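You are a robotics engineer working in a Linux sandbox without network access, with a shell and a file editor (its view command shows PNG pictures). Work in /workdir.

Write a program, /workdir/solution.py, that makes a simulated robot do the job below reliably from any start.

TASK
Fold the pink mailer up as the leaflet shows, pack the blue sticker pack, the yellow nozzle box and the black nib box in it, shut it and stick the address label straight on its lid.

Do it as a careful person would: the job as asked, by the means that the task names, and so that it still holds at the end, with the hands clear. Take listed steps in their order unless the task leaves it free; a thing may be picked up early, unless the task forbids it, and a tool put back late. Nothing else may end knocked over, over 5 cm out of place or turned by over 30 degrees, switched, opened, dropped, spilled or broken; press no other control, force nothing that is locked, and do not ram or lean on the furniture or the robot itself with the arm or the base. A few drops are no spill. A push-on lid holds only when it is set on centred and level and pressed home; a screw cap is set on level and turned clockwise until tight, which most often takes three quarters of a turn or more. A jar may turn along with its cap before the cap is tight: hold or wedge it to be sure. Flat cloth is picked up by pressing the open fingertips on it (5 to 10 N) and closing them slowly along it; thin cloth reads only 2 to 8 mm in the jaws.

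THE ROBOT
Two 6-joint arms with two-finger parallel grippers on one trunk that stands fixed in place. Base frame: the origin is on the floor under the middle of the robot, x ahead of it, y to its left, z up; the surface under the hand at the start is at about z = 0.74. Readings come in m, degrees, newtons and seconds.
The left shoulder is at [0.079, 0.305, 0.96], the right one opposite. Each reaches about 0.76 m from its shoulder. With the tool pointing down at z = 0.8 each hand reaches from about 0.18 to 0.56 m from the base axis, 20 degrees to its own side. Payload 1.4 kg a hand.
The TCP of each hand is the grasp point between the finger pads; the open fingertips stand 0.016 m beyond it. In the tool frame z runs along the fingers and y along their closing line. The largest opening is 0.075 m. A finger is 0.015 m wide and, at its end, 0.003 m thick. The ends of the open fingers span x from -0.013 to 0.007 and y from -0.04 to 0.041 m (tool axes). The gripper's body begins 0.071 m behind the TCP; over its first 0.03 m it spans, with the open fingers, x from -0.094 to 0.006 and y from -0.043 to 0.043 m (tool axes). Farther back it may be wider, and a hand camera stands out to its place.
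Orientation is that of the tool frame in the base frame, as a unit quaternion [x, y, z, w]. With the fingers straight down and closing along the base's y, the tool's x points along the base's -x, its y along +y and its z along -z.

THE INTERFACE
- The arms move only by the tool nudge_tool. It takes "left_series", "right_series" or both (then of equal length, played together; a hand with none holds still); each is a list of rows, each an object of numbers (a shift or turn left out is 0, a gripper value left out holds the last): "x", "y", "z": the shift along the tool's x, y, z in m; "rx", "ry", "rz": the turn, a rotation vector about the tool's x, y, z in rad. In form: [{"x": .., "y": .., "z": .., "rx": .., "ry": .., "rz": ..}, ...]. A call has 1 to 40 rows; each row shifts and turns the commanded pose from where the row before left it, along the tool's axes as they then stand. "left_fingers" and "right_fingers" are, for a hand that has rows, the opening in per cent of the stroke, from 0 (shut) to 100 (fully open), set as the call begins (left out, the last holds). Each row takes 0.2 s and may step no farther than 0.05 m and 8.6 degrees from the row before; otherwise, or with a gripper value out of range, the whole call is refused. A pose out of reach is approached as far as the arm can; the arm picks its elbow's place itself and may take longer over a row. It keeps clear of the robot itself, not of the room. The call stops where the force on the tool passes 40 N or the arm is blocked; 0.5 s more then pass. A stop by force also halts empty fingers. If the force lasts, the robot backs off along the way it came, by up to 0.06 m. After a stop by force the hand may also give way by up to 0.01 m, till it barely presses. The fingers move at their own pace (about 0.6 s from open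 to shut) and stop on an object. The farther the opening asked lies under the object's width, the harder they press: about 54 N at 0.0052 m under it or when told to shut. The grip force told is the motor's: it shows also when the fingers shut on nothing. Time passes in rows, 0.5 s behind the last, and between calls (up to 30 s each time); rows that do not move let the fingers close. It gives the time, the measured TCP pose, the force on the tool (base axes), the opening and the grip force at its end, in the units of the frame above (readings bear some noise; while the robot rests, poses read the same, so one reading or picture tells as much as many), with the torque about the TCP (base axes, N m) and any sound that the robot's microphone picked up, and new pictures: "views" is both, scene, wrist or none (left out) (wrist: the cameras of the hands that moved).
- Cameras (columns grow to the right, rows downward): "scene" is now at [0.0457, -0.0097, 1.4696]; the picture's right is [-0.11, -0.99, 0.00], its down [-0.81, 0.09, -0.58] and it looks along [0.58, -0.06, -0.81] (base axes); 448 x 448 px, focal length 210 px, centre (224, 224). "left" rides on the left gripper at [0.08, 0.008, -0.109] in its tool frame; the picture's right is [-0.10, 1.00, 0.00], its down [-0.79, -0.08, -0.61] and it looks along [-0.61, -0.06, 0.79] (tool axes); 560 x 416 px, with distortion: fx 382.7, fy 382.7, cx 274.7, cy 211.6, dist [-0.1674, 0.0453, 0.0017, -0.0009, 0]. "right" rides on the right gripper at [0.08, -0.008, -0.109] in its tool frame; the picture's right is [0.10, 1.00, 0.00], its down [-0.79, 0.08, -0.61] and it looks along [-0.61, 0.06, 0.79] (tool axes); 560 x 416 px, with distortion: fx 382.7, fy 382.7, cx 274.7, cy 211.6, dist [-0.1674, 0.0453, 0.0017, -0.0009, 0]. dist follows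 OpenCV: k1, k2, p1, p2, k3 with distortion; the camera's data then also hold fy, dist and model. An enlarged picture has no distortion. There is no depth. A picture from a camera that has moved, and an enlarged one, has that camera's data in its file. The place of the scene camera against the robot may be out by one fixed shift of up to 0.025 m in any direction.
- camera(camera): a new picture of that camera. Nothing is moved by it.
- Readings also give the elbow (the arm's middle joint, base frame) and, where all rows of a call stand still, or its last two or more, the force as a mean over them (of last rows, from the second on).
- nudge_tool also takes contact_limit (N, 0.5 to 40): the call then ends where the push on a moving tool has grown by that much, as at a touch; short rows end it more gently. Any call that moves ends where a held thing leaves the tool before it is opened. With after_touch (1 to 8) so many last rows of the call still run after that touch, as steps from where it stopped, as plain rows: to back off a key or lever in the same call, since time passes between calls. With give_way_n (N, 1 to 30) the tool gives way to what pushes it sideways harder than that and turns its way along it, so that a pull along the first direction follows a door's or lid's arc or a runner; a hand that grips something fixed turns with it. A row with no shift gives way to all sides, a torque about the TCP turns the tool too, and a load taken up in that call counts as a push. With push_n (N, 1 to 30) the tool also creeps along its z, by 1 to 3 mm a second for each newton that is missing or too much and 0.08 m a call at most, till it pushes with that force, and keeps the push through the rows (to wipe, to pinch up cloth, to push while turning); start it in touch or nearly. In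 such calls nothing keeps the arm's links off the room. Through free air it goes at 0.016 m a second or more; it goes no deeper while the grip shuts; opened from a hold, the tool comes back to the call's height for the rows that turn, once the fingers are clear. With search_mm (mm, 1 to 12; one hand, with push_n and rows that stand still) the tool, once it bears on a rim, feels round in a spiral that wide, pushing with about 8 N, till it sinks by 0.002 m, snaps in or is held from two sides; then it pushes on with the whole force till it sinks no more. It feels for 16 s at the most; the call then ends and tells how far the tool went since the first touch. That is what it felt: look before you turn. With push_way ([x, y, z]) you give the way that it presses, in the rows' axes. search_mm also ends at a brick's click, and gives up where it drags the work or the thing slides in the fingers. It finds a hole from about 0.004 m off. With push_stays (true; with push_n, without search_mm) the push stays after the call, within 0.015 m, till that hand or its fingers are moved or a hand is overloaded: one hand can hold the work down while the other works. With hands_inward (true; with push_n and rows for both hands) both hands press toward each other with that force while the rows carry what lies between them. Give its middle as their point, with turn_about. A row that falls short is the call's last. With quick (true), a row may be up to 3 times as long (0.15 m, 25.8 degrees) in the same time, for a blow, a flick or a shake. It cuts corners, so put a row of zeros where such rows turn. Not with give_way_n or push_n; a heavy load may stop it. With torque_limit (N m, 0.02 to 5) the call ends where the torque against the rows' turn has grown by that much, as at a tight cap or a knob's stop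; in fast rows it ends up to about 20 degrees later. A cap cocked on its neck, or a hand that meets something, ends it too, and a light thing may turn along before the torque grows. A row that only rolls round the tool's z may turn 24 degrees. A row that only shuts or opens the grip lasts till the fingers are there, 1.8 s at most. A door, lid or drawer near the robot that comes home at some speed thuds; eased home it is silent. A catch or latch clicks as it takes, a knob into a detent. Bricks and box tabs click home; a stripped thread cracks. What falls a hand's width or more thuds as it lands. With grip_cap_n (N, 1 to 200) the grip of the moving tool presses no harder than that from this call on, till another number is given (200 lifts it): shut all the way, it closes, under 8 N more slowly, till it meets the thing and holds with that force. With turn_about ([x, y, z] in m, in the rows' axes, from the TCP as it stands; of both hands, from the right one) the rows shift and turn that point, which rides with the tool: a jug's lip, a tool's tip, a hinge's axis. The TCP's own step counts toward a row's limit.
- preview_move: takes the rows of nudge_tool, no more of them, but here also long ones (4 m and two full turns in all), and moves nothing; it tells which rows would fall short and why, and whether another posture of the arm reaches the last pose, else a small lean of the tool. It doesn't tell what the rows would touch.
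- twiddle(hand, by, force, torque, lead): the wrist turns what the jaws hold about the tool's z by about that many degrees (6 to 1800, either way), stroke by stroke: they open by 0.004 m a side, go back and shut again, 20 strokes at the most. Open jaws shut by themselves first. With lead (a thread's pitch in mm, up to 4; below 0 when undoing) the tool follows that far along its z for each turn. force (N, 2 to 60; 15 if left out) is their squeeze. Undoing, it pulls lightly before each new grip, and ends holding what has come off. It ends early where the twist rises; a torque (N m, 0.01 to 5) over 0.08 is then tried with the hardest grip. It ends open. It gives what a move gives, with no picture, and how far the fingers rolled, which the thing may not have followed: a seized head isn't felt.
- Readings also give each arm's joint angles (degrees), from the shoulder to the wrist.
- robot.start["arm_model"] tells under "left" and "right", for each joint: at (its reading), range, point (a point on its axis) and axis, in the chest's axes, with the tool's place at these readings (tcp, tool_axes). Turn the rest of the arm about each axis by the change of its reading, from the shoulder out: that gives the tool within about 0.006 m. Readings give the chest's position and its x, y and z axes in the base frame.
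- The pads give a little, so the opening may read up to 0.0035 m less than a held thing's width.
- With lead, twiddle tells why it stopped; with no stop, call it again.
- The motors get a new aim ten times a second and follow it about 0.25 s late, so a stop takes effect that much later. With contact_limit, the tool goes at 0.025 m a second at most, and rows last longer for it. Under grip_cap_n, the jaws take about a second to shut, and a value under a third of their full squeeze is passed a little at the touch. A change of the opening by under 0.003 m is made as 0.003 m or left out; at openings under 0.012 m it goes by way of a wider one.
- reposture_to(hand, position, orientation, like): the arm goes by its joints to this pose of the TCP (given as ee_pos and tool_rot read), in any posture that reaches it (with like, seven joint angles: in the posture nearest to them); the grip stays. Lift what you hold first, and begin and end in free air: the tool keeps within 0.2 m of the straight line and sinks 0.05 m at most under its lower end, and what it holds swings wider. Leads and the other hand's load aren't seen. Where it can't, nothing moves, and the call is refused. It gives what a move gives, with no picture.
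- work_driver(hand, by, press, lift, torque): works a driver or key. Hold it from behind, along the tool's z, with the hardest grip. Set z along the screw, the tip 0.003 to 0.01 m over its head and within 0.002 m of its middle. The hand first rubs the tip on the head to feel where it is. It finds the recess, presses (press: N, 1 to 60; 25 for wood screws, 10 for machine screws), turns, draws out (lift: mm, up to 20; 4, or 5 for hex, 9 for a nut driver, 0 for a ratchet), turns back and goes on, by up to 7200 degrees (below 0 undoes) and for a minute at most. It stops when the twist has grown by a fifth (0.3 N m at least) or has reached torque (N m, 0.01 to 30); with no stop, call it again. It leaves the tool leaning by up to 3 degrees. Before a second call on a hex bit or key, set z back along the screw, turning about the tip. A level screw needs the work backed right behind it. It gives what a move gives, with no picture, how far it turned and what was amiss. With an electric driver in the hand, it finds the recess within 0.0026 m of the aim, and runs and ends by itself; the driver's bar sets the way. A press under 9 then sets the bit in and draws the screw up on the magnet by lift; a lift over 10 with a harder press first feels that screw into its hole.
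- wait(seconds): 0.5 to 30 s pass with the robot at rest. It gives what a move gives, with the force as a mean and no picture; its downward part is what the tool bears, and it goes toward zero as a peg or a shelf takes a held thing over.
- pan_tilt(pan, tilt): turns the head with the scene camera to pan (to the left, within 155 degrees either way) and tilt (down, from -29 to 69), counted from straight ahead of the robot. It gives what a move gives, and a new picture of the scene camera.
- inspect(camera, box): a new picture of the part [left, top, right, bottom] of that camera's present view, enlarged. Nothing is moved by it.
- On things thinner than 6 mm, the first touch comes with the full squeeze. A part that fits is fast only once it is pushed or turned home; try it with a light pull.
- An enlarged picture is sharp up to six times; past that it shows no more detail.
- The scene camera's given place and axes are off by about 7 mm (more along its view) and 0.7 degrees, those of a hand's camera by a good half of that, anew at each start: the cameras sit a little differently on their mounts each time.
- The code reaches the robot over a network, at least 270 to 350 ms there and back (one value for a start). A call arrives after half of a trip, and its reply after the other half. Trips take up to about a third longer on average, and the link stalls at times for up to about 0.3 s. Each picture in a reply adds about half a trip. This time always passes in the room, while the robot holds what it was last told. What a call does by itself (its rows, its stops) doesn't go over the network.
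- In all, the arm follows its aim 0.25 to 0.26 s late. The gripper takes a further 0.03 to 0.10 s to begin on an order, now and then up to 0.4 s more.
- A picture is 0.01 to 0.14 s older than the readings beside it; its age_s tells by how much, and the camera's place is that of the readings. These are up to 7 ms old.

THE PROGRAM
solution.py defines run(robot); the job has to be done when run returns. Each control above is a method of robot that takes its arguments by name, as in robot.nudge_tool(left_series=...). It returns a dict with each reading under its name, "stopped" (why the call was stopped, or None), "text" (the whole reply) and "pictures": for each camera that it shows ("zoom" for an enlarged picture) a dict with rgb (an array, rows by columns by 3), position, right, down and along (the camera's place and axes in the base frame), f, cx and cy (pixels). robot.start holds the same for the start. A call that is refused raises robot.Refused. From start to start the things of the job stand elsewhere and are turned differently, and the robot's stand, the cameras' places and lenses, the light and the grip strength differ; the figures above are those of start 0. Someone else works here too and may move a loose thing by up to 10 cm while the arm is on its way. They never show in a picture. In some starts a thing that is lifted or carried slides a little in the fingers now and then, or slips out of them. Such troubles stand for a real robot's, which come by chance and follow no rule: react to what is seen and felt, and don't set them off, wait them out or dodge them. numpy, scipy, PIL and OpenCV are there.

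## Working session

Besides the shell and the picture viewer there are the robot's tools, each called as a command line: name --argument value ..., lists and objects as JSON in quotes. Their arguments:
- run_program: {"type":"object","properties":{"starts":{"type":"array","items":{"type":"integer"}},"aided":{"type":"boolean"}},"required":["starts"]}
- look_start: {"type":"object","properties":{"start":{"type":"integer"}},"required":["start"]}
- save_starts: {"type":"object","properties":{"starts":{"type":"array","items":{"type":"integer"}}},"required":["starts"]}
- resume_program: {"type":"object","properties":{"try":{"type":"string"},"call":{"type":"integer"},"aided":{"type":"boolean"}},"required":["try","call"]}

Start 0 reads:
t: 0.0
left_ee_pos: [0.3064, 0.3788, 0.9549]
left_tool_rot: [-0.001, 1.0, 0.004, -0.002]
left_force: [0.6, 0.8, -0.2]
left_wrist_torque: [0.03, 0.01, 0.0]
left_finger_gap: 0.075
left_gripper_force: 0.0
left_joint angles: [-15.0, 6.6, 0.0, 103.3, 70.2, 90.4, -14.8]
left_elbow: [0.1088, 0.3129, 1.2221]
right_ee_pos: [0.3077, -0.2479, 1.0017]
right_tool_rot: [-0.001, 1.0, 0.002, 0.001]
right_force: [-0.7, 0.1, -0.4]
right_wrist_torque: [-0.01, 0.01, -0.02]
right_finger_gap: 0.075
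right_gripper_force: 0.1
right_joint angles: [10.0, 5.2, 0.0, 94.2, 80.4, 89.7, 9.9]
right_elbow: [0.1031, -0.2919, 1.223]
chest position: [0.0001, 0.0, 0.96]
chest axes: [[1.0, -0.0004, 0.0], [0.0004, 1.0, 0.0], [0.0, 0.0, 1.0]]
head pan, tilt: [-6.0, 54.3]
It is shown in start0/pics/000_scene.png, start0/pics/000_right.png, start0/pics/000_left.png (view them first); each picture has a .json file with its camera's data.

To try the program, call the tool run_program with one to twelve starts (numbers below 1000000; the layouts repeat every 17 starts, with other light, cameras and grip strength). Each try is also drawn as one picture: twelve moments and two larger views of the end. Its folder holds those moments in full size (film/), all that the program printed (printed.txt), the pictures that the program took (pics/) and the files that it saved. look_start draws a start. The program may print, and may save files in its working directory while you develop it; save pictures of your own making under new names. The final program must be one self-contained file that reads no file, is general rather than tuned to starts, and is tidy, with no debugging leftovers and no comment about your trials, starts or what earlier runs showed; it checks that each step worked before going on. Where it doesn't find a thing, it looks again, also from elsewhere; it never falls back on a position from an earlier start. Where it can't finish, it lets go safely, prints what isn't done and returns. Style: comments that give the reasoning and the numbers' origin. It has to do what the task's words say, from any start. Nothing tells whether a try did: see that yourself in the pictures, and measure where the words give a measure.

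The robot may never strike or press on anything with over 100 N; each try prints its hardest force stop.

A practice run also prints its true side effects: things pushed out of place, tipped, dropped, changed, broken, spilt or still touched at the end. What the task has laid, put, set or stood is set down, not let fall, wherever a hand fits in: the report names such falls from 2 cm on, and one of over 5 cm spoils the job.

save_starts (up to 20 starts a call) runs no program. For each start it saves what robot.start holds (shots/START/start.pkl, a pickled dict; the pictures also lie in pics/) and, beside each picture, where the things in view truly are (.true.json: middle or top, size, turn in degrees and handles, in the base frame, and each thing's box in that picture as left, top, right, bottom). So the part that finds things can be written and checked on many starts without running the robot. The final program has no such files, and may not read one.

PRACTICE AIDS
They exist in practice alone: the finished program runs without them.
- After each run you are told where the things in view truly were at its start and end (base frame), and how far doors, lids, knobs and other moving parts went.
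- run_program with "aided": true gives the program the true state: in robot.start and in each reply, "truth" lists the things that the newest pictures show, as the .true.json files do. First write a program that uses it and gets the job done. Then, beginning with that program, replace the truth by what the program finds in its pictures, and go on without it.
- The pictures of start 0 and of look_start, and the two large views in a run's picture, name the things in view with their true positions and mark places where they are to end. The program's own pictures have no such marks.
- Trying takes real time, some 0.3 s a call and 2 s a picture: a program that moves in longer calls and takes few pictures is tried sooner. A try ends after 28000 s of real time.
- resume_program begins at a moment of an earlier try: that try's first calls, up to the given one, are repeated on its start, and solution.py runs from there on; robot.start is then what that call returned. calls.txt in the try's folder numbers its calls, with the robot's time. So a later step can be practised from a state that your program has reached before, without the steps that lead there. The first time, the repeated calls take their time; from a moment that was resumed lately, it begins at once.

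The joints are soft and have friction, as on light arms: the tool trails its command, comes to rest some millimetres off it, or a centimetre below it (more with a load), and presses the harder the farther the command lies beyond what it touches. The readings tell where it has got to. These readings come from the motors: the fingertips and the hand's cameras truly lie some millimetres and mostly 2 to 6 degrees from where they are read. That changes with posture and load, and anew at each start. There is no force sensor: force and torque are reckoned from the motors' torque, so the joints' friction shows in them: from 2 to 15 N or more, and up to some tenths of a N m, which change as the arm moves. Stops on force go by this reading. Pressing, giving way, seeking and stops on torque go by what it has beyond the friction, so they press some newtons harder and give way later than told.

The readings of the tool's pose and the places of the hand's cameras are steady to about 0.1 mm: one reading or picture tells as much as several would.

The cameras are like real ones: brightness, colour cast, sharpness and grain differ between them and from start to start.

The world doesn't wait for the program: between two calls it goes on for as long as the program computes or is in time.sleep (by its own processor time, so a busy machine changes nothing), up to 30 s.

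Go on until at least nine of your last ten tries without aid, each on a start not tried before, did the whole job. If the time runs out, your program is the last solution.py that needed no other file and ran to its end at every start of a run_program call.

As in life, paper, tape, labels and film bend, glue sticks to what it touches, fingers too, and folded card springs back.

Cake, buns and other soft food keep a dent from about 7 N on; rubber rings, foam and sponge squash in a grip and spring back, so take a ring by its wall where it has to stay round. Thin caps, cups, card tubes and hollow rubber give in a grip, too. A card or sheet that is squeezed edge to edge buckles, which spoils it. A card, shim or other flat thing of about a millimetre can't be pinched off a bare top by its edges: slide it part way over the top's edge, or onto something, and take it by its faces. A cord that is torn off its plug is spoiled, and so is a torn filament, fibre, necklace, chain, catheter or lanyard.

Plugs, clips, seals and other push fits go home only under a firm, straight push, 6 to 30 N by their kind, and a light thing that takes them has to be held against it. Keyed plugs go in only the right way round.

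```bash
cd /workdir; ls -laR . | head -50; for f in start0/pics/*.json; do echo $f; cat $f; echo; done; nproc; free -g; python3 -V; pip list 2>/dev/null
```

```text
.:
total 16
drwxr-xr-x  4 agent agent 4096 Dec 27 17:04 .
drwxr-xr-x 22 root  root  4096 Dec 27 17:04 ..
drwxr-xr-x  2 agent agent 4096 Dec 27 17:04 pics
drwxr-xr-x  3 agent agent 4096 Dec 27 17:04 start0

./pics:
total 8
drwxr-xr-x 2 agent agent 4096 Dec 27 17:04 .
drwxr-xr-x 4 agent agent 4096 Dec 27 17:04 ..

./start0:
total 12
drwxr-xr-x 3 agent agent 4096 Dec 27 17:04 .
drwxr-xr-x 4 agent agent 4096 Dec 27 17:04 ..
drwxr-xr-x 2 agent agent 4096 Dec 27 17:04 pics

./start0/pics:
total 984
drwxr-xr-x 2 agent agent   4096 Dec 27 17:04 .
drwxr-xr-x 3 agent agent   4096 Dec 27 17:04 ..
-rw-r--r-- 1 agent agent    277 Jan  1  1970 000_left.json
-rw-r--r-- 1 agent agent 349946 Jan  1  1970 000_left.png
-rw-r--r-- 1 agent agent    277 Jan  1  1970 000_right.json
-rw-r--r-- 1 agent agent 293708 Jan  1  1970 000_right.png
-rw-r--r-- 1 agent agent    199 Jan  1  1970 000_scene.json
-rw-r--r-- 1 agent agent 337380 Jan  1  1970 000_scene.png
start0/pics/000_left.json
{"position": [0.227, 0.3858, 1.0646], "right": [0.0954, 0.9955, 0.0081], "down": [0.7891, -0.0805, 0.6089], "along": [0.6067, -0.0517, -0.7932], "f": 382.7, "cx": 274.7, "cy": 211.6, "fy": 382.7, "dist": [-0.1674, 0.0453, 0.0017, -0.0009, 0], "model": "radial", "age_s": 0.027}
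start0/pics/000_right.json
{"position": [0.2269, -0.2567, 1.1111], "right": [-0.0984, 0.9951, 0.0063], "down": [0.7854, 0.0737, 0.6145], "along": [0.611, 0.0655, -0.7889], "f": 382.7, "cx": 274.7, "cy": 211.6, "fy": 382.7, "dist": [-0.1674, 0.0453, 0.0017, -0.0009, 0], "model": "radial", "age_s": 0.017}
start0/pics/000_scene.json
{"position": [0.0457, -0.0097, 1.4696], "right": [-0.1057, -0.9944, 0.0], "down": [-0.8076, 0.0859, -0.5834], "along": [0.5802, -0.0617, -0.8122], "f": 209.5, "cx": 224.0, "cy": 224.0, "age_s": 0.04}
2
               total        used        free      shared  buff/cache   available
Mem:               3           0           3           0           0           3
Swap:              0           0           0
Python 3.13.15
```

View /workdir/start0/pics/000_scene.png

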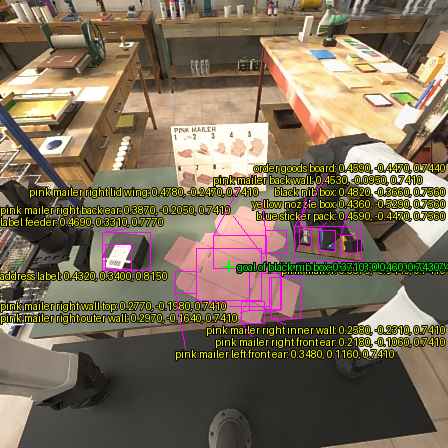

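View /workdir/start0/pics/000_right.png

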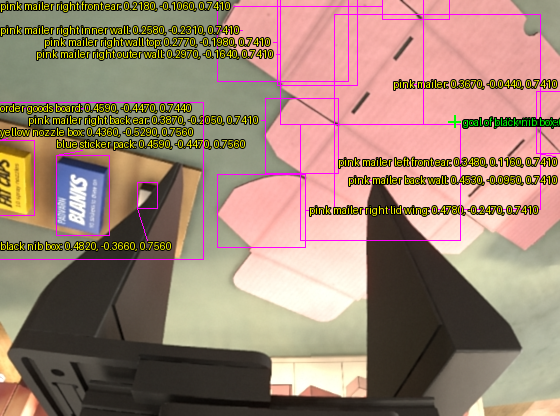

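View /workdir/start0/pics/000_left.png

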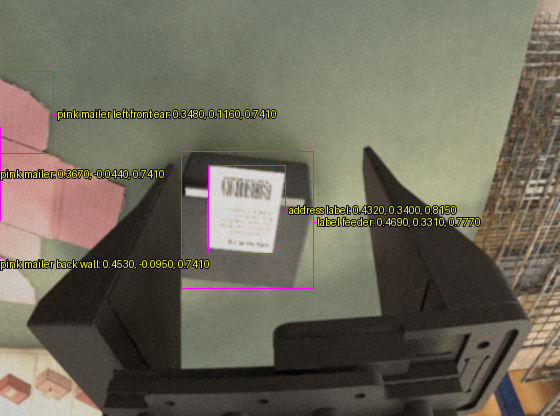

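save_starts --starts '[0,1,2,3,4,5,6,7,8,9,10,11,12,13,14,15,16]'

```text
shots/0: start.pkl, pics/000_scene.true.json, pics/000_right.true.json, pics/000_left.true.json
shots/1: start.pkl, pics/000_scene.true.json, pics/000_right.true.json, pics/000_left.true.json
shots/2: start.pkl, pics/000_scene.true.json, pics/000_right.true.json, pics/000_left.true.json
shots/3: start.pkl, pics/000_scene.true.json, pics/000_right.true.json, pics/000_left.true.json
shots/4: start.pkl, pics/000_scene.true.json, pics/000_right.true.json, pics/000_left.true.json
shots/5: start.pkl, pics/000_scene.true.json, pics/000_right.true.json, pics/000_left.true.json
shots/6: start.pkl, pics/000_scene.true.json, pics/000_right.true.json, pics/000_left.true.json
shots/7: start.pkl, pics/000_scene.true.json, pics/000_right.true.json, pics/000_left.true.json
shots/8: start.pkl, pics/000_scene.true.json, pics/000_right.true.json, pics/000_left.true.json
shots/9: start.pkl, pics/000_scene.true.json, pics/000_right.true.json, pics/000_left.true.json
shots/10: start.pkl, pics/000_scene.true.json, pics/000_right.true.json, pics/000_left.true.json
shots/11: start.pkl, pics/000_scene.true.json, pics/000_right.true.json, pics/000_left.true.json
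shots/12: start.pkl, pics/000_scene.true.json, pics/000_right.true.json, pics/000_left.true.json
shots/13: start.pkl, pics/000_scene.true.json, pics/000_right.true.json, pics/000_left.true.json
shots/14: start.pkl, pics/000_scene.true.json, pics/000_right.true.json, pics/000_left.true.json
shots/15: start.pkl, pics/000_scene.true.json, pics/000_right.true.json, pics/000_left.true.json
shots/16: start.pkl, pics/000_scene.true.json, pics/000_right.true.json, pics/000_left.true.json
```

```bash
cd /workdir; python3 -c "
import numpy, scipy, cv2, PIL; print(numpy.__version__, scipy.__version__, cv2.__version__, PIL.__version__)
"; python3 -c "import matplotlib" ; python3 -c "import mujoco"; which gcc g++ cc; ls /workdir /workdir/*
```

```text
2.3.5 1.16.1 4.12.0 12.3.0
/workdir:
pics
shots
start0

/workdir/pics:

/workdir/shots:
0
1
10
11
12
13
14
15
16
2
3
4
5
6
7
8
9

/workdir/start0:
picsTraceback (most recent call last):
  File "<string>", line 1, in <module>
    import matplotlib
ModuleNotFoundError: No module named 'matplotlib'
which: no gcc in (/usr/local/sbin:/usr/local/bin:/usr/sbin:/usr/bin:/sbin:/bin)
which: no g++ in (/usr/local/sbin:/usr/local/bin:/usr/sbin:/usr/bin:/sbin:/bin)
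which: no cc in (/usr/local/sbin:/usr/local/bin:/usr/sbin:/usr/bin:/sbin:/bin)
```

```bash
cd /workdir; ls -R shots/0; cat shots/0/pics/000_scene.true.json; echo; python3 -c "
import pickle
d=pickle.load(open('shots/0/start.pkl','rb'))
for k,v in d.items():
    if k=='pictures':
        for c,p in v.items(): print(c,{a:(b.shape if hasattr(b,'shape') and b.size>10 else b) for a,b in p.items()})
    else: print(k,':',v)
"
```

```text
shots/0:
pics
start.pkl

shots/0/pics:
000_left.json
000_left.png
000_left.true.json
000_right.json
000_right.png
000_right.true.json
000_scene.json
000_scene.png
000_scene.true.json
{"time_s": 0.0, "things": [{"name": "pink mailer", "centre": [0.367, -0.044, 0.741], "size": [0.206, 0.128, 0.003], "yaw": -120.0, "tilt": 0, "foot_top_z": [0.74, 0.743], "box": [196, 248, 261, 300]}, {"name": "blue sticker pack", "centre": [0.459, -0.447, 0.756], "size": [0.085, 0.052, 0.016], "yaw": 165.0, "tilt": 0, "foot_top_z": [0.748, 0.764], "box": [318, 230, 335, 251]}, {"name": "pink mailer inside", "top": [0.371, -0.046, 0.743], "size": [0.162, 0.101], "yaw": -120.0}, {"name": "yellow nozzle box", "centre": [0.436, -0.529, 0.756], "size": [0.075, 0.048, 0.016], "yaw": 165.0, "tilt": 0, "foot_top_z": [0.748, 0.764], "box": [340, 235, 357, 253]}, {"name": "black nib box", "centre": [0.482, -0.366, 0.756], "size": [0.07, 0.04, 0.016], "yaw": 165.0, "tilt": 0, "foot_top_z": [0.748, 0.764], "box": [299, 229, 311, 246]}, {"name": "address label", "centre": [0.432, 0.34, 0.815], "size": [0.06, 0.09, 0.0], "yaw": -102.0, "tilt": 0, "foot_top_z": [0.814, 0.816], "box": [105, 244, 131, 269]}, {"name": "label feeder", "centre": [0.469, 0.331, 0.777], "size": [0.12, 0.118, 0.075], "yaw": -102.0, "tilt": 0, "foot_top_z": [0.74, 0.815], "box": [102, 232, 150, 270]},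 {"name": "pink mailer right inner wall", "centre": [0.258, -0.231, 0.741], "handles": [[0.244, -0.254, 0.741]], "moves": "turns", "axis": [-0.86, 0.51, 0.0], "pivot": [0.276, -0.2, 0.741], "now": 0.0, "shut_open": [90.0, 0.0], "box": [271, 277, 300, 318]}, {"name": "pink mailer right wall top", "centre": [0.277, -0.198, 0.741], "moves": "turns", "axis": [-0.86, 0.51, 0.0], "pivot": [0.279, -0.195, 0.741], "now": 0.0, "shut_open": [90.0, 0.0], "box": [269, 277, 281, 309]}, {"name": "pink mailer right outer wall", "centre": [0.297, -0.164, 0.741], "moves": "turns", "axis": [-0.86, 0.51, 0.0], "pivot": [0.315, -0.133, 0.741], "now": 0.0, "shut_open": [90.0, 0.0], "box": [249, 268, 280, 310]}, {"name": "pink mailer right back ear", "centre": [0.387, -0.205, 0.741], "handles": [[0.372, -0.223, 0.741]], "moves": "turns", "axis": [-0.86, 0.51, 0.0], "pivot": [0.403, -0.181, 0.741], "now": 0.0, "shut_open": [90.0, 0.0], "box": [261, 253, 280, 273]}, {"name": "pink mailer right front ear", "centre": [0.218, -0.106, 0.741], "handles": [[0.209, -0.128, 0.741]], "moves": "turns", "axis": [-0.86, 0.51, 0.0], "pivot": [0.23, -0.08, 0.741], "now": -0.0, "shut_open": [90.0, 0.0], "box": [241, 301, 264, 323]}, {"name": "pink mailer right lid wing", "centre": [0.478, -0.247, 0.741], "handles": [[0.475, -0.277, 0.741]], "moves": "turns", "axis": [-0.86, 0.51, 0.0], "pivot": [0.49, -0.223, 0.741], "now": 0.0, "shut_open": [90.0, 0.0], "box": [265, 230, 286, 253]}, {"name": "pink mailer back wall", "centre": [0.453, -0.095, 0.741], "moves": "turns", "axis": [-0.51, -0.86, 0.0], "pivot": [0.423, -0.077, 0.741], "now": -0.0, "shut_open": [90.0, 0.0], "box": [213, 235, 266, 268]}, {"name": "pink mailer left front ear", "centre": [0.348, 0.116, 0.741], "handles": [[0.363, 0.134, 0.741]], "moves":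 "turns", "axis": [0.86, -0.51, 0.0], "pivot": [0.332, 0.093, 0.741], "now": -0.0, "shut_open": [90.0, 0.0], "box": [175, 271, 196, 293]}, {"name": "order goods board", "centre": [0.459, -0.447, 0.744], "size": [0.13, 0.25, 0.008], "yaw": 165.0, "tilt": 0, "foot_top_z": [0.74, 0.748], "box": [294, 226, 361, 261]}]}
stopped : None
text : t: 0.0
left_ee_pos: [0.3064, 0.3788, 0.9549]
left_tool_rot: [-0.001, 1.0, 0.004, -0.002]
left_force: [0.6, 0.8, -0.2]
left_wrist_torque: [0.03, 0.01, 0.0]
left_finger_gap: 0.075
left_gripper_force: 0.0
left_joint angles: [-15.0, 6.6, 0.0, 103.3, 70.2, 90.4, -14.8]
left_elbow: [0.1088, 0.3129, 1.2221]
right_ee_pos: [0.3077, -0.2479, 1.0017]
right_tool_rot: [-0.001, 1.0, 0.002, 0.001]
right_force: [-0.7, 0.1, -0.4]
right_wrist_torque: [-0.01, 0.01, -0.02]
right_finger_gap: 0.075
right_gripper_force: 0.1
right_joint angles: [10.0, 5.2, 0.0, 94.2, 80.4, 89.7, 9.9]
right_elbow: [0.1031, -0.2919, 1.223]
chest position: [0.0001, 0.0, 0.96]
chest axes: [[1.0, -0.0004, 0.0], [0.0004, 1.0, 0.0], [0.0, 0.0, 1.0]]
head pan, tilt: [-6.0, 54.3]
t : 0.0
left_ee_pos : [0.3064, 0.3788, 0.9549]
left_tool_rot : [-0.001, 1.0, 0.004, -0.002]
left_force : [0.6, 0.8, -0.2]
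left_wrist_torque : [0.03, 0.01, 0.0]
left_finger_gap : 0.075
left_gripper_force : 0.0
left_joint angles : [-15.0, 6.6, 0.0, 103.3, 70.2, 90.4, -14.8]
left_elbow : [0.1088, 0.3129, 1.2221]
right_ee_pos : [0.3077, -0.2479, 1.0017]
right_tool_rot : [-0.001, 1.0, 0.002, 0.001]
right_force : [-0.7, 0.1, -0.4]
right_wrist_torque : [-0.01, 0.01, -0.02]
right_finger_gap : 0.075
right_gripper_force : 0.1
right_joint angles : [10.0, 5.2, 0.0, 94.2, 80.4, 89.7, 9.9]
right_elbow : [0.1031, -0.2919, 1.223]
chest position : [0.0001, 0.0, 0.96]
chest axes : [[1.0, -0.0004, 0.0], [0.0004, 1.0, 0.0], [0.0, 0.0, 1.0]]
head pan, tilt : [-6.0, 54.3]
scene {'position': array([ 0.0457, -0.0097,  1.4696]), 'right': array([-0.1057, -0.9944,  0.    ]), 'down': array([-0.8076,  0.0859, -0.5834]), 'along': array([ 0.5802, -0.0617, -0.8122]), 'f': 209.5, 'cx': 224.0, 'cy': 224.0, 'age_s': 0.04, 'rgb': (448, 448, 3)}
right {'position': array([ 0.2269, -0.2567,  1.1111]), 'right': array([-0.0984,  0.9951,  0.0063]), 'down': array([0.7854, 0.0737, 0.6145]), 'along': array([ 0.611 ,  0.0655, -0.7889]), 'f': 382.7, 'cx': 274.7, 'cy': 211.6, 'fy': 382.7, 'dist': array([-0.1674,  0.0453,  0.0017, -0.0009,  0.    ]), 'model': 'radial', 'age_s': 0.017, 'rgb': (416, 560, 3)}
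left {'position': array([0.227 , 0.3858, 1.0646]), 'right': array([0.0954, 0.9955, 0.0081]), 'down': array([ 0.7891, -0.0805,  0.6089]), 'along': array([ 0.6067, -0.0517, -0.7932]), 'f': 382.7, 'cx': 274.7, 'cy': 211.6, 'fy': 382.7, 'dist': array([-0.1674,  0.0453,  0.0017, -0.0009,  0.    ]), 'model': 'radial', 'age_s': 0.027, 'rgb': (416, 560, 3)}
arm_model : {'left': {'at': [-15.0, 6.6, 0.0, 103.32, 70.15, 90.42, -14.83], 'range': [[-148.0, 173.0], [-88.0, 118.0], [0.0, 0.0], [2.0, 175.0], [-88.0, 88.0], [2.0, 178.0], [-118.0, 118.0]], 'point': [[0.06, 0.3, -0.0409], [0.0793, 0.3052, 0.0], [0.0793, 0.3052, 0.0], [0.1086, 0.313, 0.2622], [0.3509, 0.3779, 0.2352], [0.3889, 0.3882, 0.1611], [0.3507, 0.3782, 0.1259]], 'axis': [[0.0, 0.0, -1.0], [-0.2589, 0.9659, 0.0], [0.0, 0.0, 0.0], [-0.2589, 0.9659, 0.0], [-0.2589, 0.9659, 0.0], [0.9659, 0.2589, -0.0013], [0.0032, -0.0067, 1.0]], 'slides': [False, False, False, False, False, False, False], 'tcp': [0.3062, 0.3789, -0.005], 'tool_axes': [[-1.0, -0.003, 0.0032], [-0.0029, 1.0, 0.0067], [-0.0032, 0.0067, -1.0]]}, 'right': {'at': [10.01, 5.2, 0.0, 94.19, 80.41, 89.75, 9.91], 'range': [[-148.0, 173.0], [-88.0, 118.0], [0.0, 0.0], [2.0, 175.0], [-88.0, 88.0], [2.0, 178.0], [-118.0, 118.0]], 'point': [[0.06, -0.3, -0.0409], [0.0797, -0.2965, 0.0], [0.0797, -0.2965, 0.0], [0.1033, -0.2923, 0.2629], [0.3509, -0.2486, 0.2821], [0.3901, -0.2417, 0.2083], [0.3513, -0.2484, 0.1728]], 'axis': [[0.0, 0.0, 1.0], [-0.1738, 0.9848, 0.0], [0.0, 0.0, 0.0], [-0.1738, 0.9848, 0.0], [-0.1738, 0.9848, 0.0], [-0.9848, -0.1738, -0.0034], [0.0026, 0.0049, -1.0]], 'slides': [False, False, False, False, False, False, False], 'tcp': [0.3076, -0.2479, 0.0417], 'tool_axes': [[-1.0, -0.0018, -0.0026], [-0.0019, 1.0, 0.0049], [0.0026, 0.0049, -1.0]]}}
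```

```bash
cd /workdir; python3 -c "
import json
for s in range(17):
    print('== start',s)
    seen={}
    for c in ['scene','left','right']:
        for t in json.load(open(f'shots/{s}/pics/000_{c}.true.json'))['things']:
            seen[t['name']]=t
    for n in ['pink mailer','pink mailer inside','blue sticker pack','yellow nozzle box','black nib box','address label','label feeder','order goods board']:
        t=seen.get(n)
        if t: print('  ',n,t.get('centre',t.get('top')),t['size'],t['yaw'],t.get('tilt'),t.get('foot_top_z'))
    print('   other:',[n for n in seen if not n.startswith('pink mailer') and n not in ['blue sticker pack','yellow nozzle box','black nib box','address label','label feeder','order goods board']])
"
python3 -c "
from PIL import Image
im=Image.new('RGB',(448*4,448*2))
for i in range(8): im.paste(Image.open(f'shots/{i}/pics/000_scene.png'),(448*(i%4),448*(i//4)))
im.save('pics/m1.png')
im=Image.new('RGB',(448*5,448*2))
for i in range(9): im.paste(Image.open(f'shots/{i+8}/pics/000_scene.png'),(448*(i%5),448*(i//5)))
im.save('pics/m2.png')
"
```

```text
== start 0
   pink mailer [0.367, -0.044, 0.741] [0.206, 0.128, 0.003] -120.0 0 [0.74, 0.743]
   pink mailer inside [0.371, -0.046, 0.743] [0.162, 0.101] -120.0 None None
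   blue sticker pack [0.459, -0.447, 0.756] [0.085, 0.052, 0.016] 165.0 0 [0.748, 0.764]
   yellow nozzle box [0.436, -0.529, 0.756] [0.075, 0.048, 0.016] 165.0 0 [0.748, 0.764]
   black nib box [0.482, -0.366, 0.756] [0.07, 0.04, 0.016] 165.0 0 [0.748, 0.764]
   address label [0.432, 0.34, 0.815] [0.06, 0.09, 0.0] -102.0 0 [0.814, 0.816]
   label feeder [0.469, 0.331, 0.777] [0.12, 0.118, 0.075] -102.0 0 [0.74, 0.815]
   order goods board [0.459, -0.447, 0.744] [0.13, 0.25, 0.008] 165.0 0 [0.74, 0.748]
   other: []
== start 1
   pink mailer [0.328, 0.081, 0.741] [0.206, 0.128, 0.003] -114.0 0 [0.74, 0.743]
   pink mailer inside [0.331, 0.08, 0.743] [0.162, 0.101] -114.0 None None
   blue sticker pack [0.301, -0.329, 0.756] [0.085, 0.052, 0.016] -112.0 0 [0.748, 0.764]
   yellow nozzle box [0.38, -0.361, 0.756] [0.075, 0.048, 0.016] -112.0 0 [0.748, 0.764]
   black nib box [0.222, -0.297, 0.756] [0.07, 0.04, 0.016] -112.0 0 [0.748, 0.764]
   address label [0.408, 0.443, 0.815] [0.06, 0.09, 0.0] -78.0 0 [0.814, 0.816]
   other: []
== start 2
   pink mailer [0.381, -0.048, 0.741] [0.206, 0.128, 0.003] -55.0 0 [0.74, 0.743]
   pink mailer inside [0.384, -0.046, 0.743] [0.162, 0.101] -55.0 None None
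   blue sticker pack [0.437, -0.473, 0.756] [0.085, 0.052, 0.016] 1.0 0 [0.748, 0.764]
   yellow nozzle box [0.436, -0.388, 0.756] [0.075, 0.048, 0.016] 1.0 0 [0.748, 0.764]
   black nib box [0.438, -0.558, 0.756] [0.07, 0.04, 0.016] 1.0 0 [0.748, 0.764]
   address label [0.311, 0.296, 0.815] [0.06, 0.09, 0.0] -73.0 0 [0.814, 0.816]
   other: []
== start 3
   pink mailer [0.352, -0.058, 0.741] [0.206, 0.128, 0.003] -109.0 0 [0.74, 0.743]
   pink mailer inside [0.356, -0.059, 0.743] [0.162, 0.101] -109.0 None None
   blue sticker pack [0.45, -0.428, 0.756] [0.085, 0.052, 0.016] -102.0 0 [0.748, 0.764]
   yellow nozzle box [0.533, -0.445, 0.756] [0.075, 0.048, 0.016] -102.0 0 [0.748, 0.764]
   black nib box [0.366, -0.411, 0.756] [0.07, 0.04, 0.016] -102.0 0 [0.748, 0.764]
   address label [0.389, 0.346, 0.815] [0.06, 0.09, 0.0] -85.0 0 [0.814, 0.816]
   other: []
== start 4
   pink mailer [0.465, 0.008, 0.741] [0.206, 0.128, 0.003] -58.0 0 [0.74, 0.743]
   pink mailer inside [0.469, 0.01, 0.743] [0.162, 0.101] -58.0 None None
   blue sticker pack [0.513, -0.386, 0.756] [0.085, 0.052, 0.016] 16.0 0 [0.748, 0.764]
   yellow nozzle box [0.489, -0.305, 0.756] [0.075, 0.048, 0.016] 16.0 0 [0.748, 0.764]
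   black nib box [0.537, -0.468, 0.756] [0.07, 0.04, 0.016] 16.0 0 [0.748, 0.764]
   address label [0.535, 0.368, 0.815] [0.06, 0.09, 0.0] -86.0 0 [0.814, 0.816]
   order goods board [0.513, -0.386, 0.744] [0.13, 0.25, 0.008] 16.0 0 [0.74, 0.748]
   other: []
== start 5
   pink mailer [0.411, -0.052, 0.741] [0.206, 0.128, 0.003] -107.0 0 [0.74, 0.743]
   pink mailer inside [0.415, -0.053, 0.743] [0.162, 0.101] -107.0 None None
   blue sticker pack [0.557, -0.517, 0.756] [0.085, 0.052, 0.016] -114.0 0 [0.748, 0.764]
   yellow nozzle box [0.635, -0.552, 0.756] [0.075, 0.048, 0.016] -114.0 0 [0.748, 0.764]
   black nib box [0.479, -0.483, 0.756] [0.07, 0.04, 0.016] -114.0 0 [0.748, 0.764]
   address label [0.353, 0.298, 0.815] [0.06, 0.09, 0.0] -78.0 0 [0.814, 0.816]
   label feeder [0.39, 0.306, 0.777] [0.12, 0.118, 0.075] -78.0 0 [0.74, 0.815]
   order goods board [0.557, -0.517, 0.744] [0.13, 0.25, 0.008] -114.0 0 [0.74, 0.748]
   other: []
== start 6
   pink mailer [0.387, -0.163, 0.741] [0.206, 0.128, 0.003] -116.0 0 [0.74, 0.743]
   pink mailer inside [0.391, -0.165, 0.743] [0.162, 0.101] -116.0 None None
   blue sticker pack [0.4, -0.515, 0.756] [0.085, 0.052, 0.016] 98.0 0 [0.748, 0.764]
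   yellow nozzle box [0.316, -0.528, 0.756] [0.075, 0.048, 0.016] 98.0 0 [0.748, 0.764]
   black nib box [0.485, -0.503, 0.756] [0.07, 0.04, 0.016] 98.0 0 [0.748, 0.764]
   address label [0.352, 0.213, 0.815] [0.06, 0.09, 0.0] -103.0 0 [0.814, 0.816]
   order goods board [0.4, -0.515, 0.744] [0.13, 0.25, 0.008] 98.0 0 [0.74, 0.748]
   other: []
== start 7
   pink mailer [0.413, -0.044, 0.741] [0.206, 0.128, 0.003] -105.0 0 [0.74, 0.743]
   pink mailer inside [0.417, -0.046, 0.743] [0.162, 0.101] -105.0 None None
   blue sticker pack [0.563, -0.487, 0.756] [0.085, 0.052, 0.016] 86.0 0 [0.748, 0.764]
   yellow nozzle box [0.478, -0.48, 0.756] [0.075, 0.048, 0.016] 86.0 0 [0.748, 0.764]
   black nib box [0.648, -0.494, 0.756] [0.07, 0.04, 0.016] 86.0 0 [0.748, 0.764]
   address label [0.404, 0.274, 0.815] [0.06, 0.09, 0.0] -82.0 0 [0.814, 0.816]
   label feeder [0.442, 0.279, 0.777] [0.12, 0.118, 0.075] -82.0 0 [0.74, 0.815]
   other: []
== start 8
   pink mailer [0.434, -0.065, 0.741] [0.206, 0.128, 0.003] -124.0 0 [0.74, 0.743]
   pink mailer inside [0.437, -0.068, 0.743] [0.162, 0.101] -124.0 None None
   blue sticker pack [0.483, -0.454, 0.756] [0.085, 0.052, 0.016] 150.0 0 [0.748, 0.764]
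   yellow nozzle box [0.441, -0.528, 0.756] [0.075, 0.048, 0.016] 150.0 0 [0.748, 0.764]
   black nib box [0.525, -0.38, 0.756] [0.07, 0.04, 0.016] 150.0 0 [0.748, 0.764]
   address label [0.472, 0.309, 0.815] [0.06, 0.09, 0.0] -88.0 0 [0.814, 0.816]
   order goods board [0.483, -0.454, 0.744] [0.13, 0.25, 0.008] 150.0 0 [0.74, 0.748]
   other: []
== start 9
   pink mailer [0.432, -0.023, 0.741] [0.206, 0.128, 0.003] -64.0 0 [0.74, 0.743]
   pink mailer inside [0.435, -0.022, 0.743] [0.162, 0.101] -64.0 None None
   blue sticker pack [0.521, -0.464, 0.756] [0.085, 0.052, 0.016] -101.0 0 [0.748, 0.764]
   yellow nozzle box [0.605, -0.48, 0.756] [0.075, 0.048, 0.016] -101.0 0 [0.748, 0.764]
   black nib box [0.438, -0.447, 0.756] [0.07, 0.04, 0.016] -101.0 0 [0.748, 0.764]
   address label [0.372, 0.33, 0.815] [0.06, 0.09, 0.0] -106.0 0 [0.814, 0.816]
   label feeder [0.409, 0.319, 0.777] [0.12, 0.118, 0.075] -106.0 0 [0.74, 0.815]
   order goods board [0.521, -0.464, 0.744] [0.13, 0.25, 0.008] -101.0 0 [0.74, 0.748]
   other: []
== start 10
   pink mailer [0.387, 0.051, 0.741] [0.206, 0.128, 0.003] -78.0 0 [0.74, 0.743]
   pink mailer inside [0.391, 0.052, 0.743] [0.162, 0.101] -78.0 None None
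   blue sticker pack [0.405, -0.391, 0.756] [0.085, 0.052, 0.016] 125.0 0 [0.748, 0.764]
   yellow nozzle box [0.336, -0.441, 0.756] [0.075, 0.048, 0.016] 125.0 0 [0.748, 0.764]
   black nib box [0.474, -0.342, 0.756] [0.07, 0.04, 0.016] 125.0 0 [0.748, 0.764]
   address label [0.456, 0.353, 0.815] [0.06, 0.09, 0.0] -124.0 0 [0.814, 0.816]
   order goods board [0.405, -0.391, 0.744] [0.13, 0.25, 0.008] 125.0 0 [0.74, 0.748]
   other: []
== start 11
   pink mailer [0.403, 0.12, 0.741] [0.206, 0.128, 0.003] -89.0 0 [0.74, 0.743]
   pink mailer inside [0.407, 0.12, 0.743] [0.162, 0.101] -89.0 None None
   blue sticker pack [0.361, -0.365, 0.756] [0.085, 0.052, 0.016] 14.0 0 [0.748, 0.764]
   yellow nozzle box [0.341, -0.282, 0.756] [0.075, 0.048, 0.016] 14.0 0 [0.748, 0.764]
   black nib box [0.381, -0.447, 0.756] [0.07, 0.04, 0.016] 14.0 0 [0.748, 0.764]
   address label [0.469, 0.41, 0.815] [0.06, 0.09, 0.0] -61.0 0 [0.814, 0.816]
   order goods board [0.361, -0.365, 0.744] [0.13, 0.25, 0.008] 14.0 0 [0.74, 0.748]
   other: []
== start 12
   pink mailer [0.398, 0.026, 0.741] [0.206, 0.128, 0.003] -108.0 0 [0.74, 0.743]
   pink mailer inside [0.402, 0.024, 0.743] [0.162, 0.101] -108.0 None None
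   blue sticker pack [0.416, -0.396, 0.756] [0.085, 0.052, 0.016] -5.0 0 [0.748, 0.764]
   yellow nozzle box [0.423, -0.312, 0.756] [0.075, 0.048, 0.016] -5.0 0 [0.748, 0.764]
   black nib box [0.408, -0.481, 0.756] [0.07, 0.04, 0.016] -5.0 0 [0.748, 0.764]
   address label [0.473, 0.385, 0.815] [0.06, 0.09, 0.0] -118.0 0 [0.814, 0.816]
   label feeder [0.507, 0.368, 0.777] [0.12, 0.118, 0.075] -118.0 0 [0.74, 0.815]
   order goods board [0.416, -0.396, 0.744] [0.13, 0.25, 0.008] -5.0 0 [0.74, 0.748]
   other: []
== start 13
   pink mailer [0.394, 0.025, 0.741] [0.206, 0.128, 0.003] -138.0 0 [0.74, 0.743]
   pink mailer inside [0.396, 0.022, 0.743] [0.162, 0.101] -138.0 None None
   blue sticker pack [0.414, -0.384, 0.756] [0.085, 0.052, 0.016] 103.0 0 [0.748, 0.764]
   yellow nozzle box [0.332, -0.403, 0.756] [0.075, 0.048, 0.016] 103.0 0 [0.748, 0.764]
   black nib box [0.497, -0.364, 0.756] [0.07, 0.04, 0.016] 103.0 0 [0.748, 0.764]
   address label [0.352, 0.356, 0.815] [0.06, 0.09, 0.0] -90.0 0 [0.814, 0.816]
   label feeder [0.39, 0.356, 0.777] [0.12, 0.118, 0.075] -90.0 0 [0.74, 0.815]
   order goods board [0.414, -0.384, 0.744] [0.13, 0.25, 0.008] 103.0 0 [0.74, 0.748]
   other: []
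== start 14
   pink mailer [0.415, 0.064, 0.741] [0.206, 0.128, 0.003] -97.0 0 [0.74, 0.743]
   pink mailer inside [0.419, 0.063, 0.743] [0.162, 0.101] -97.0 None None
   blue sticker pack [0.549, -0.402, 0.756] [0.085, 0.052, 0.016] 63.0 0 [0.748, 0.764]
   yellow nozzle box [0.473, -0.364, 0.756] [0.075, 0.048, 0.016] 63.0 0 [0.748, 0.764]
   black nib box [0.624, -0.441, 0.756] [0.07, 0.04, 0.016] 63.0 0 [0.748, 0.764]
   address label [0.474, 0.411, 0.815] [0.06, 0.09, 0.0] -117.0 0 [0.814, 0.816]
   label feeder [0.508, 0.394, 0.777] [0.12, 0.118, 0.075] -117.0 0 [0.74, 0.815]
   order goods board [0.549, -0.402, 0.744] [0.13, 0.25, 0.008] 63.0 0 [0.74, 0.748]
   other: []
== start 15
   pink mailer [0.388, -0.054, 0.741] [0.206, 0.128, 0.003] -129.0 0 [0.74, 0.743]
   pink mailer inside [0.391, -0.057, 0.743] [0.162, 0.101] -129.0 None None
   blue sticker pack [0.455, -0.504, 0.756] [0.085, 0.052, 0.016] -50.0 0 [0.748, 0.764]
   yellow nozzle box [0.52, -0.449, 0.756] [0.075, 0.048, 0.016] -50.0 0 [0.748, 0.764]
   black nib box [0.39, -0.559, 0.756] [0.07, 0.04, 0.016] -50.0 0 [0.748, 0.764]
   address label [0.374, 0.286, 0.815] [0.06, 0.09, 0.0] -66.0 0 [0.814, 0.816]
   label feeder [0.409, 0.301, 0.777] [0.12, 0.118, 0.075] -66.0 0 [0.74, 0.815]
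   order goods board [0.455, -0.504, 0.744] [0.13, 0.25, 0.008] -50.0 0 [0.74, 0.748]
   other: []
== start 16
   pink mailer [0.396, -0.112, 0.741] [0.206, 0.128, 0.003] -76.0 0 [0.74, 0.743]
   pink mailer inside [0.4, -0.111, 0.743] [0.162, 0.101] -76.0 None None
   blue sticker pack [0.521, -0.556, 0.756] [0.085, 0.052, 0.016] -37.0 0 [0.748, 0.764]
   yellow nozzle box [0.572, -0.488, 0.756] [0.075, 0.048, 0.016] -37.0 0 [0.748, 0.764]
   black nib box [0.47, -0.624, 0.756] [0.07, 0.04, 0.016] -37.0 0 [0.748, 0.764]
   address label [0.437, 0.241, 0.815] [0.06, 0.09, 0.0] -81.0 0 [0.814, 0.816]
   label feeder [0.475, 0.247, 0.777] [0.12, 0.118, 0.075] -81.0 0 [0.74, 0.815]
   order goods board [0.521, -0.556, 0.744] [0.13, 0.25, 0.008] -37.0 0 [0.74, 0.748]
   other: []
```

View /workdir/pics/m1.png

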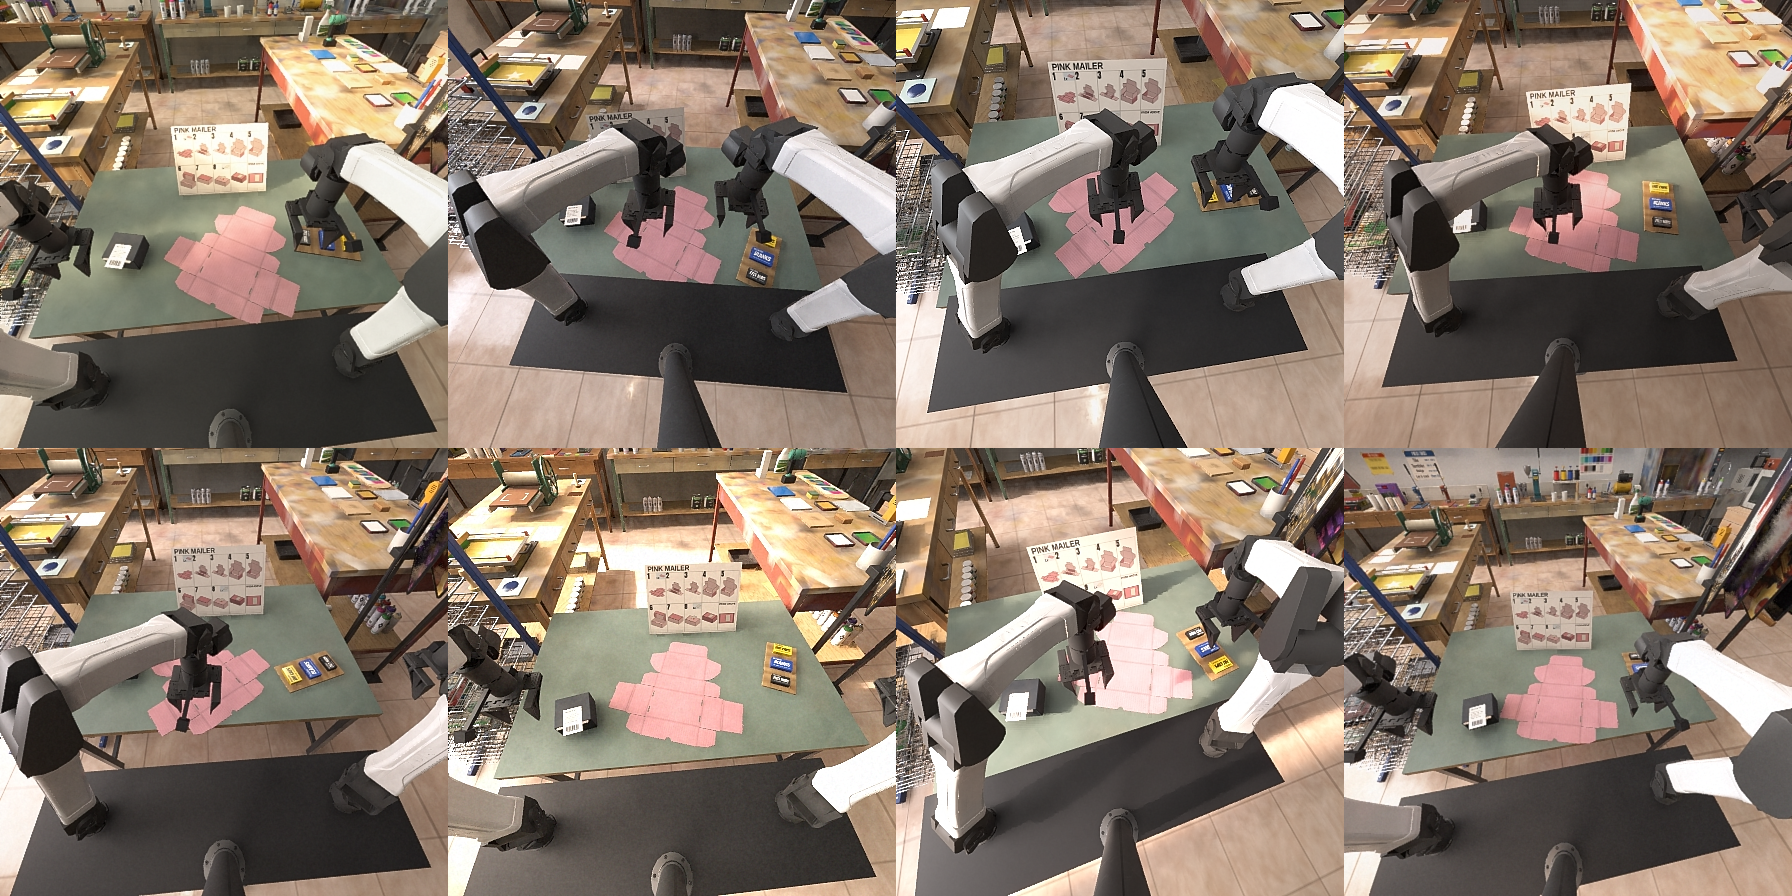

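```bash
cd /workdir; cat > solution.py <<'EOF'
import numpy as np, json
from PIL import Image
def run(robot):
    def z(name, cam, box):
        r = robot.inspect(camera=cam, box=box)
        p = r['pictures']['zoom']
        print(name, p['rgb'].shape, {k:v for k,v in p.items() if k!='rgb'})
        Image.fromarray(p['rgb']).save(name+'.png')
        print(r['text'])
        return r
    z('leaf','scene',[192,105,298,195])
    z('leaf1','scene',[194,110,246,155])
    z('leaf2','scene',[240,110,296,155])
    z('leaf3','scene',[194,148,246,190])
    z('leaf4','scene',[240,148,296,190])
    r=z('blank','scene',[155,185,305,305])
    z('feeder','scene',[95,235,160,300])
    z('goods','scene',[300,185,365,250])
    for t in r.get('truth',[]): print(t)
    print([a for a in dir(robot) if not a.startswith('_')])
EOF
```

```text
(no output)
```

run_program --starts '[5]' --aided true

```text
start 5: the program ran to its end; ended at 5 s after 8 calls; force stops 0; side effects: none; picture: runs/002_start5/film.png
truly, at the start (base frame, m): pink mailer middle [0.411, -0.052, 0.741], turned -107.0 degrees; blue sticker pack middle [0.557, -0.517, 0.756], turned -114.0 degrees; pink mailer inside top [0.415, -0.053, 0.743], turned -107.0 degrees; yellow nozzle box middle [0.635, -0.552, 0.756], turned -114.0 degrees; black nib box middle [0.479, -0.483, 0.756], turned -114.0 degrees; address label middle [0.353, 0.298, 0.815], turned -78.0 degrees; label feeder middle [0.39, 0.306, 0.777], turned -78.0 degrees; pink mailer left inner wall middle [0.474, 0.155, 0.741], turned to 0.0 degrees (shut 90.0, open 0.0); pink mailer left front ear middle [0.355, 0.1, 0.741], turned to -0.0 degrees (shut 90.0, open 0.0); pink mailer left wall top middle [0.463, 0.119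, 0.741], turned to 0.0 degrees (shut 90.0, open 0.0); pink mailer left outer wall middle [0.452, 0.081, 0.741], turned to 0.0 degrees (shut 90.0, open 0.0); order goods board middle [0.557, -0.517, 0.744], turned -114.0 degrees; pink mailer right inner wall middle [0.348, -0.258, 0.741], turned to 0.0 degrees (shut 90.0, open 0.0); pink mailer front wall middle [0.316, -0.023, 0.741], turned to 0.0 degrees (shut 90.0, open 0.0)
truly, at the end (base frame, m): pink mailer middle [0.411, -0.052, 0.741], turned -107.0 degrees; blue sticker pack middle [0.557, -0.517, 0.756], turned -114.0 degrees; pink mailer inside top [0.415, -0.053, 0.743], turned -107.0 degrees; yellow nozzle box middle [0.635, -0.552, 0.756], turned -114.0 degrees; black nib box middle [0.479, -0.483, 0.756], turned -114.0 degrees; address label middle [0.353, 0.298, 0.815], turned -78.0 degrees; label feeder middle [0.39, 0.306, 0.777], turned -78.0 degrees; pink mailer left inner wall middle [0.474, 0.155, 0.741], turned to 0.0 degrees (shut 90.0, open 0.0); pink mailer left front ear middle [0.355, 0.1, 0.741], turned to -0.0 degrees (shut 90.0, open 0.0); pink mailer left wall top middle [0.463, 0.119, 0.741], turned to 0.0 degrees (shut 90.0, open 0.0); pink mailer left outer wall middle [0.452, 0.081, 0.741], turned to 0.0 degrees (shut 90.0, open 0.0); order goods board middle [0.557, -0.517, 0.744], turned -114.0 degrees; pink mailer right inner wall middle [0.348, -0.258, 0.741], turned to 0.0 degrees (shut 90.0, open 0.0); pink mailer front wall middle [0.316, -0.023, 0.741], turned to 0.0 degrees (shut 90.0, open 0.0)
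truly, parts that move: pink mailer left inner wall turns from 90 (shut) to 0 (open) degrees: 0 at the start, 0 to 0 on the way, 0 at the end; pink mailer left front ear turns from 90 (shut) to 0 (open) degrees: -0 at the start, -0 to -0 on the way, -0 at the end; pink mailer left wall top turns from 90 (shut) to 0 (open) degrees: 0 at the start, 0 to 0 on the way, 0 at the end; pink mailer left outer wall turns from 90 (shut) to 0 (open) degrees: 0 at the start, 0 to 0 on the way, 0 at the end; pink mailer right inner wall turns from 90 (shut) to 0 (open) degrees: 0 at the start, 0 to 0 on the way, 0 at the end; pink mailer front wall turns from 90 (shut) to 0 (open) degrees: 0 at the start, 0 to 0 on the way, 0 at the end
0.0471, -0.8169]), 'f': 1452.1, 'cx': -523.8, 'cy': 268.8, 'age_s': 0.102}
6.89 times; it has an f, cx and cy of its own
{'name': 'pink mailer', 'centre': [0.411, -0.052, 0.741], 'size': [0.206, 0.128, 0.003], 'yaw': -107.0, 'tilt': 0, 'foot_top_z': [0.74, 0.743]}
{'name': 'blue sticker pack', 'centre': [0.557, -0.517, 0.756], 'size': [0.085, 0.052, 0.016], 'yaw': -114.0, 'tilt': 0, 'foot_top_z': [0.748, 0.764]}
{'name': 'pink mailer inside', 'top': [0.415, -0.053, 0.743], 'size': [0.162, 0.101], 'yaw': -107.0}
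{'name': 'yellow nozzle box', 'centre': [0.635, -0.552, 0.756], 'size': [0.075, 0.048, 0.016], 'yaw': -114.0, 'tilt': 0, 'foot_top_z': [0.748, 0.764]}
{'name': 'black nib box', 'centre': [0.479, -0.483, 0.756], 'size': [0.07, 0.04, 0.016], 'yaw': -114.0, 'tilt': 0, 'foot_top_z': [0.748, 0.764]}
{'name': 'address label', 'centre': [0.353, 0.298, 0.815], 'size': [0.06, 0.09, 0.0], 'yaw': -78.0, 'tilt': 0, 'foot_top_z': [0.814, 0.816]}
{'name': 'label feeder', 'centre': [0.39, 0.306, 0.777], 'size': [0.12, 0.118, 0.075], 'yaw': -78.0, 'tilt': 0, 'foot_top_z': [0.74, 0.815]}
{'name': 'pink mailer left inner wall', 'centre': [0.474, 0.155, 0.741], 'handles': [[0.482, 0.181, 0.741]], 'moves': 'turns', 'axis': [0.96, -0.29, 0.0], 'pivot': [0.464, 0.122, 0.741], 'now': 0.0, 'shut_open': [90.0, 0.0]}
{'name': 'pink mailer left front ear', 'centre': [0.355, 0.1, 0.741], 'handles': [[0.365, 0.121, 0.741]], 'moves': 'turns', 'axis': [0.96, -0.29, 0.0], 'pivot': [0.344, 0.073, 0.741], 'now': -0.0, 'shut_open': [90.0, 0.0]}
{'name': 'pink mailer left wall top', 'centre': [0.463, 0.119, 0.741], 'moves': 'turns', 'axis': [0.96, -0.29, 0.0], 'pivot': [0.462, 0.115, 0.741], 'now': 0.0, 'shut_open': [90.0, 0.0]}
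{'name': 'pink mailer left outer wall', 'centre': [0.452, 0.081, 0.741], 'moves': 'turns', 'axis': [0.96, -0.29, 0.0], 'pivot': [0.441, 0.047, 0.741], 'now': 0.0, 'shut_open': [90.0, 0.0]}
{'name': 'order goods board', 'centre': [0.557, -0.517, 0.744], 'size': [0.13, 0.25, 0.008], 'yaw': -114.0, 'tilt': 0, 'foot_top_z': [0.74, 0.748]}
{'name': 'pink mailer right inner wall', 'centre': [0.348, -0.258, 0.741], 'handles': [[0.34, -0.284, 0.741]], 'moves': 'turns', 'axis': [-0.96, 0.29, 0.0], 'pivot': [0.358, -0.225, 0.741], 'now': 0.0, 'shut_open': [90.0, 0.0]}
{'name': 'pink mailer front wall', 'centre': [0.316, -0.023, 0.741], 'moves': 'turns', 'axis': [0.29, 0.96, 0.0], 'pivot': [0.35, -0.033, 0.741], 'now': 0.0, 'shut_open': [90.0, 0.0]}
['Refused', 'start']
```

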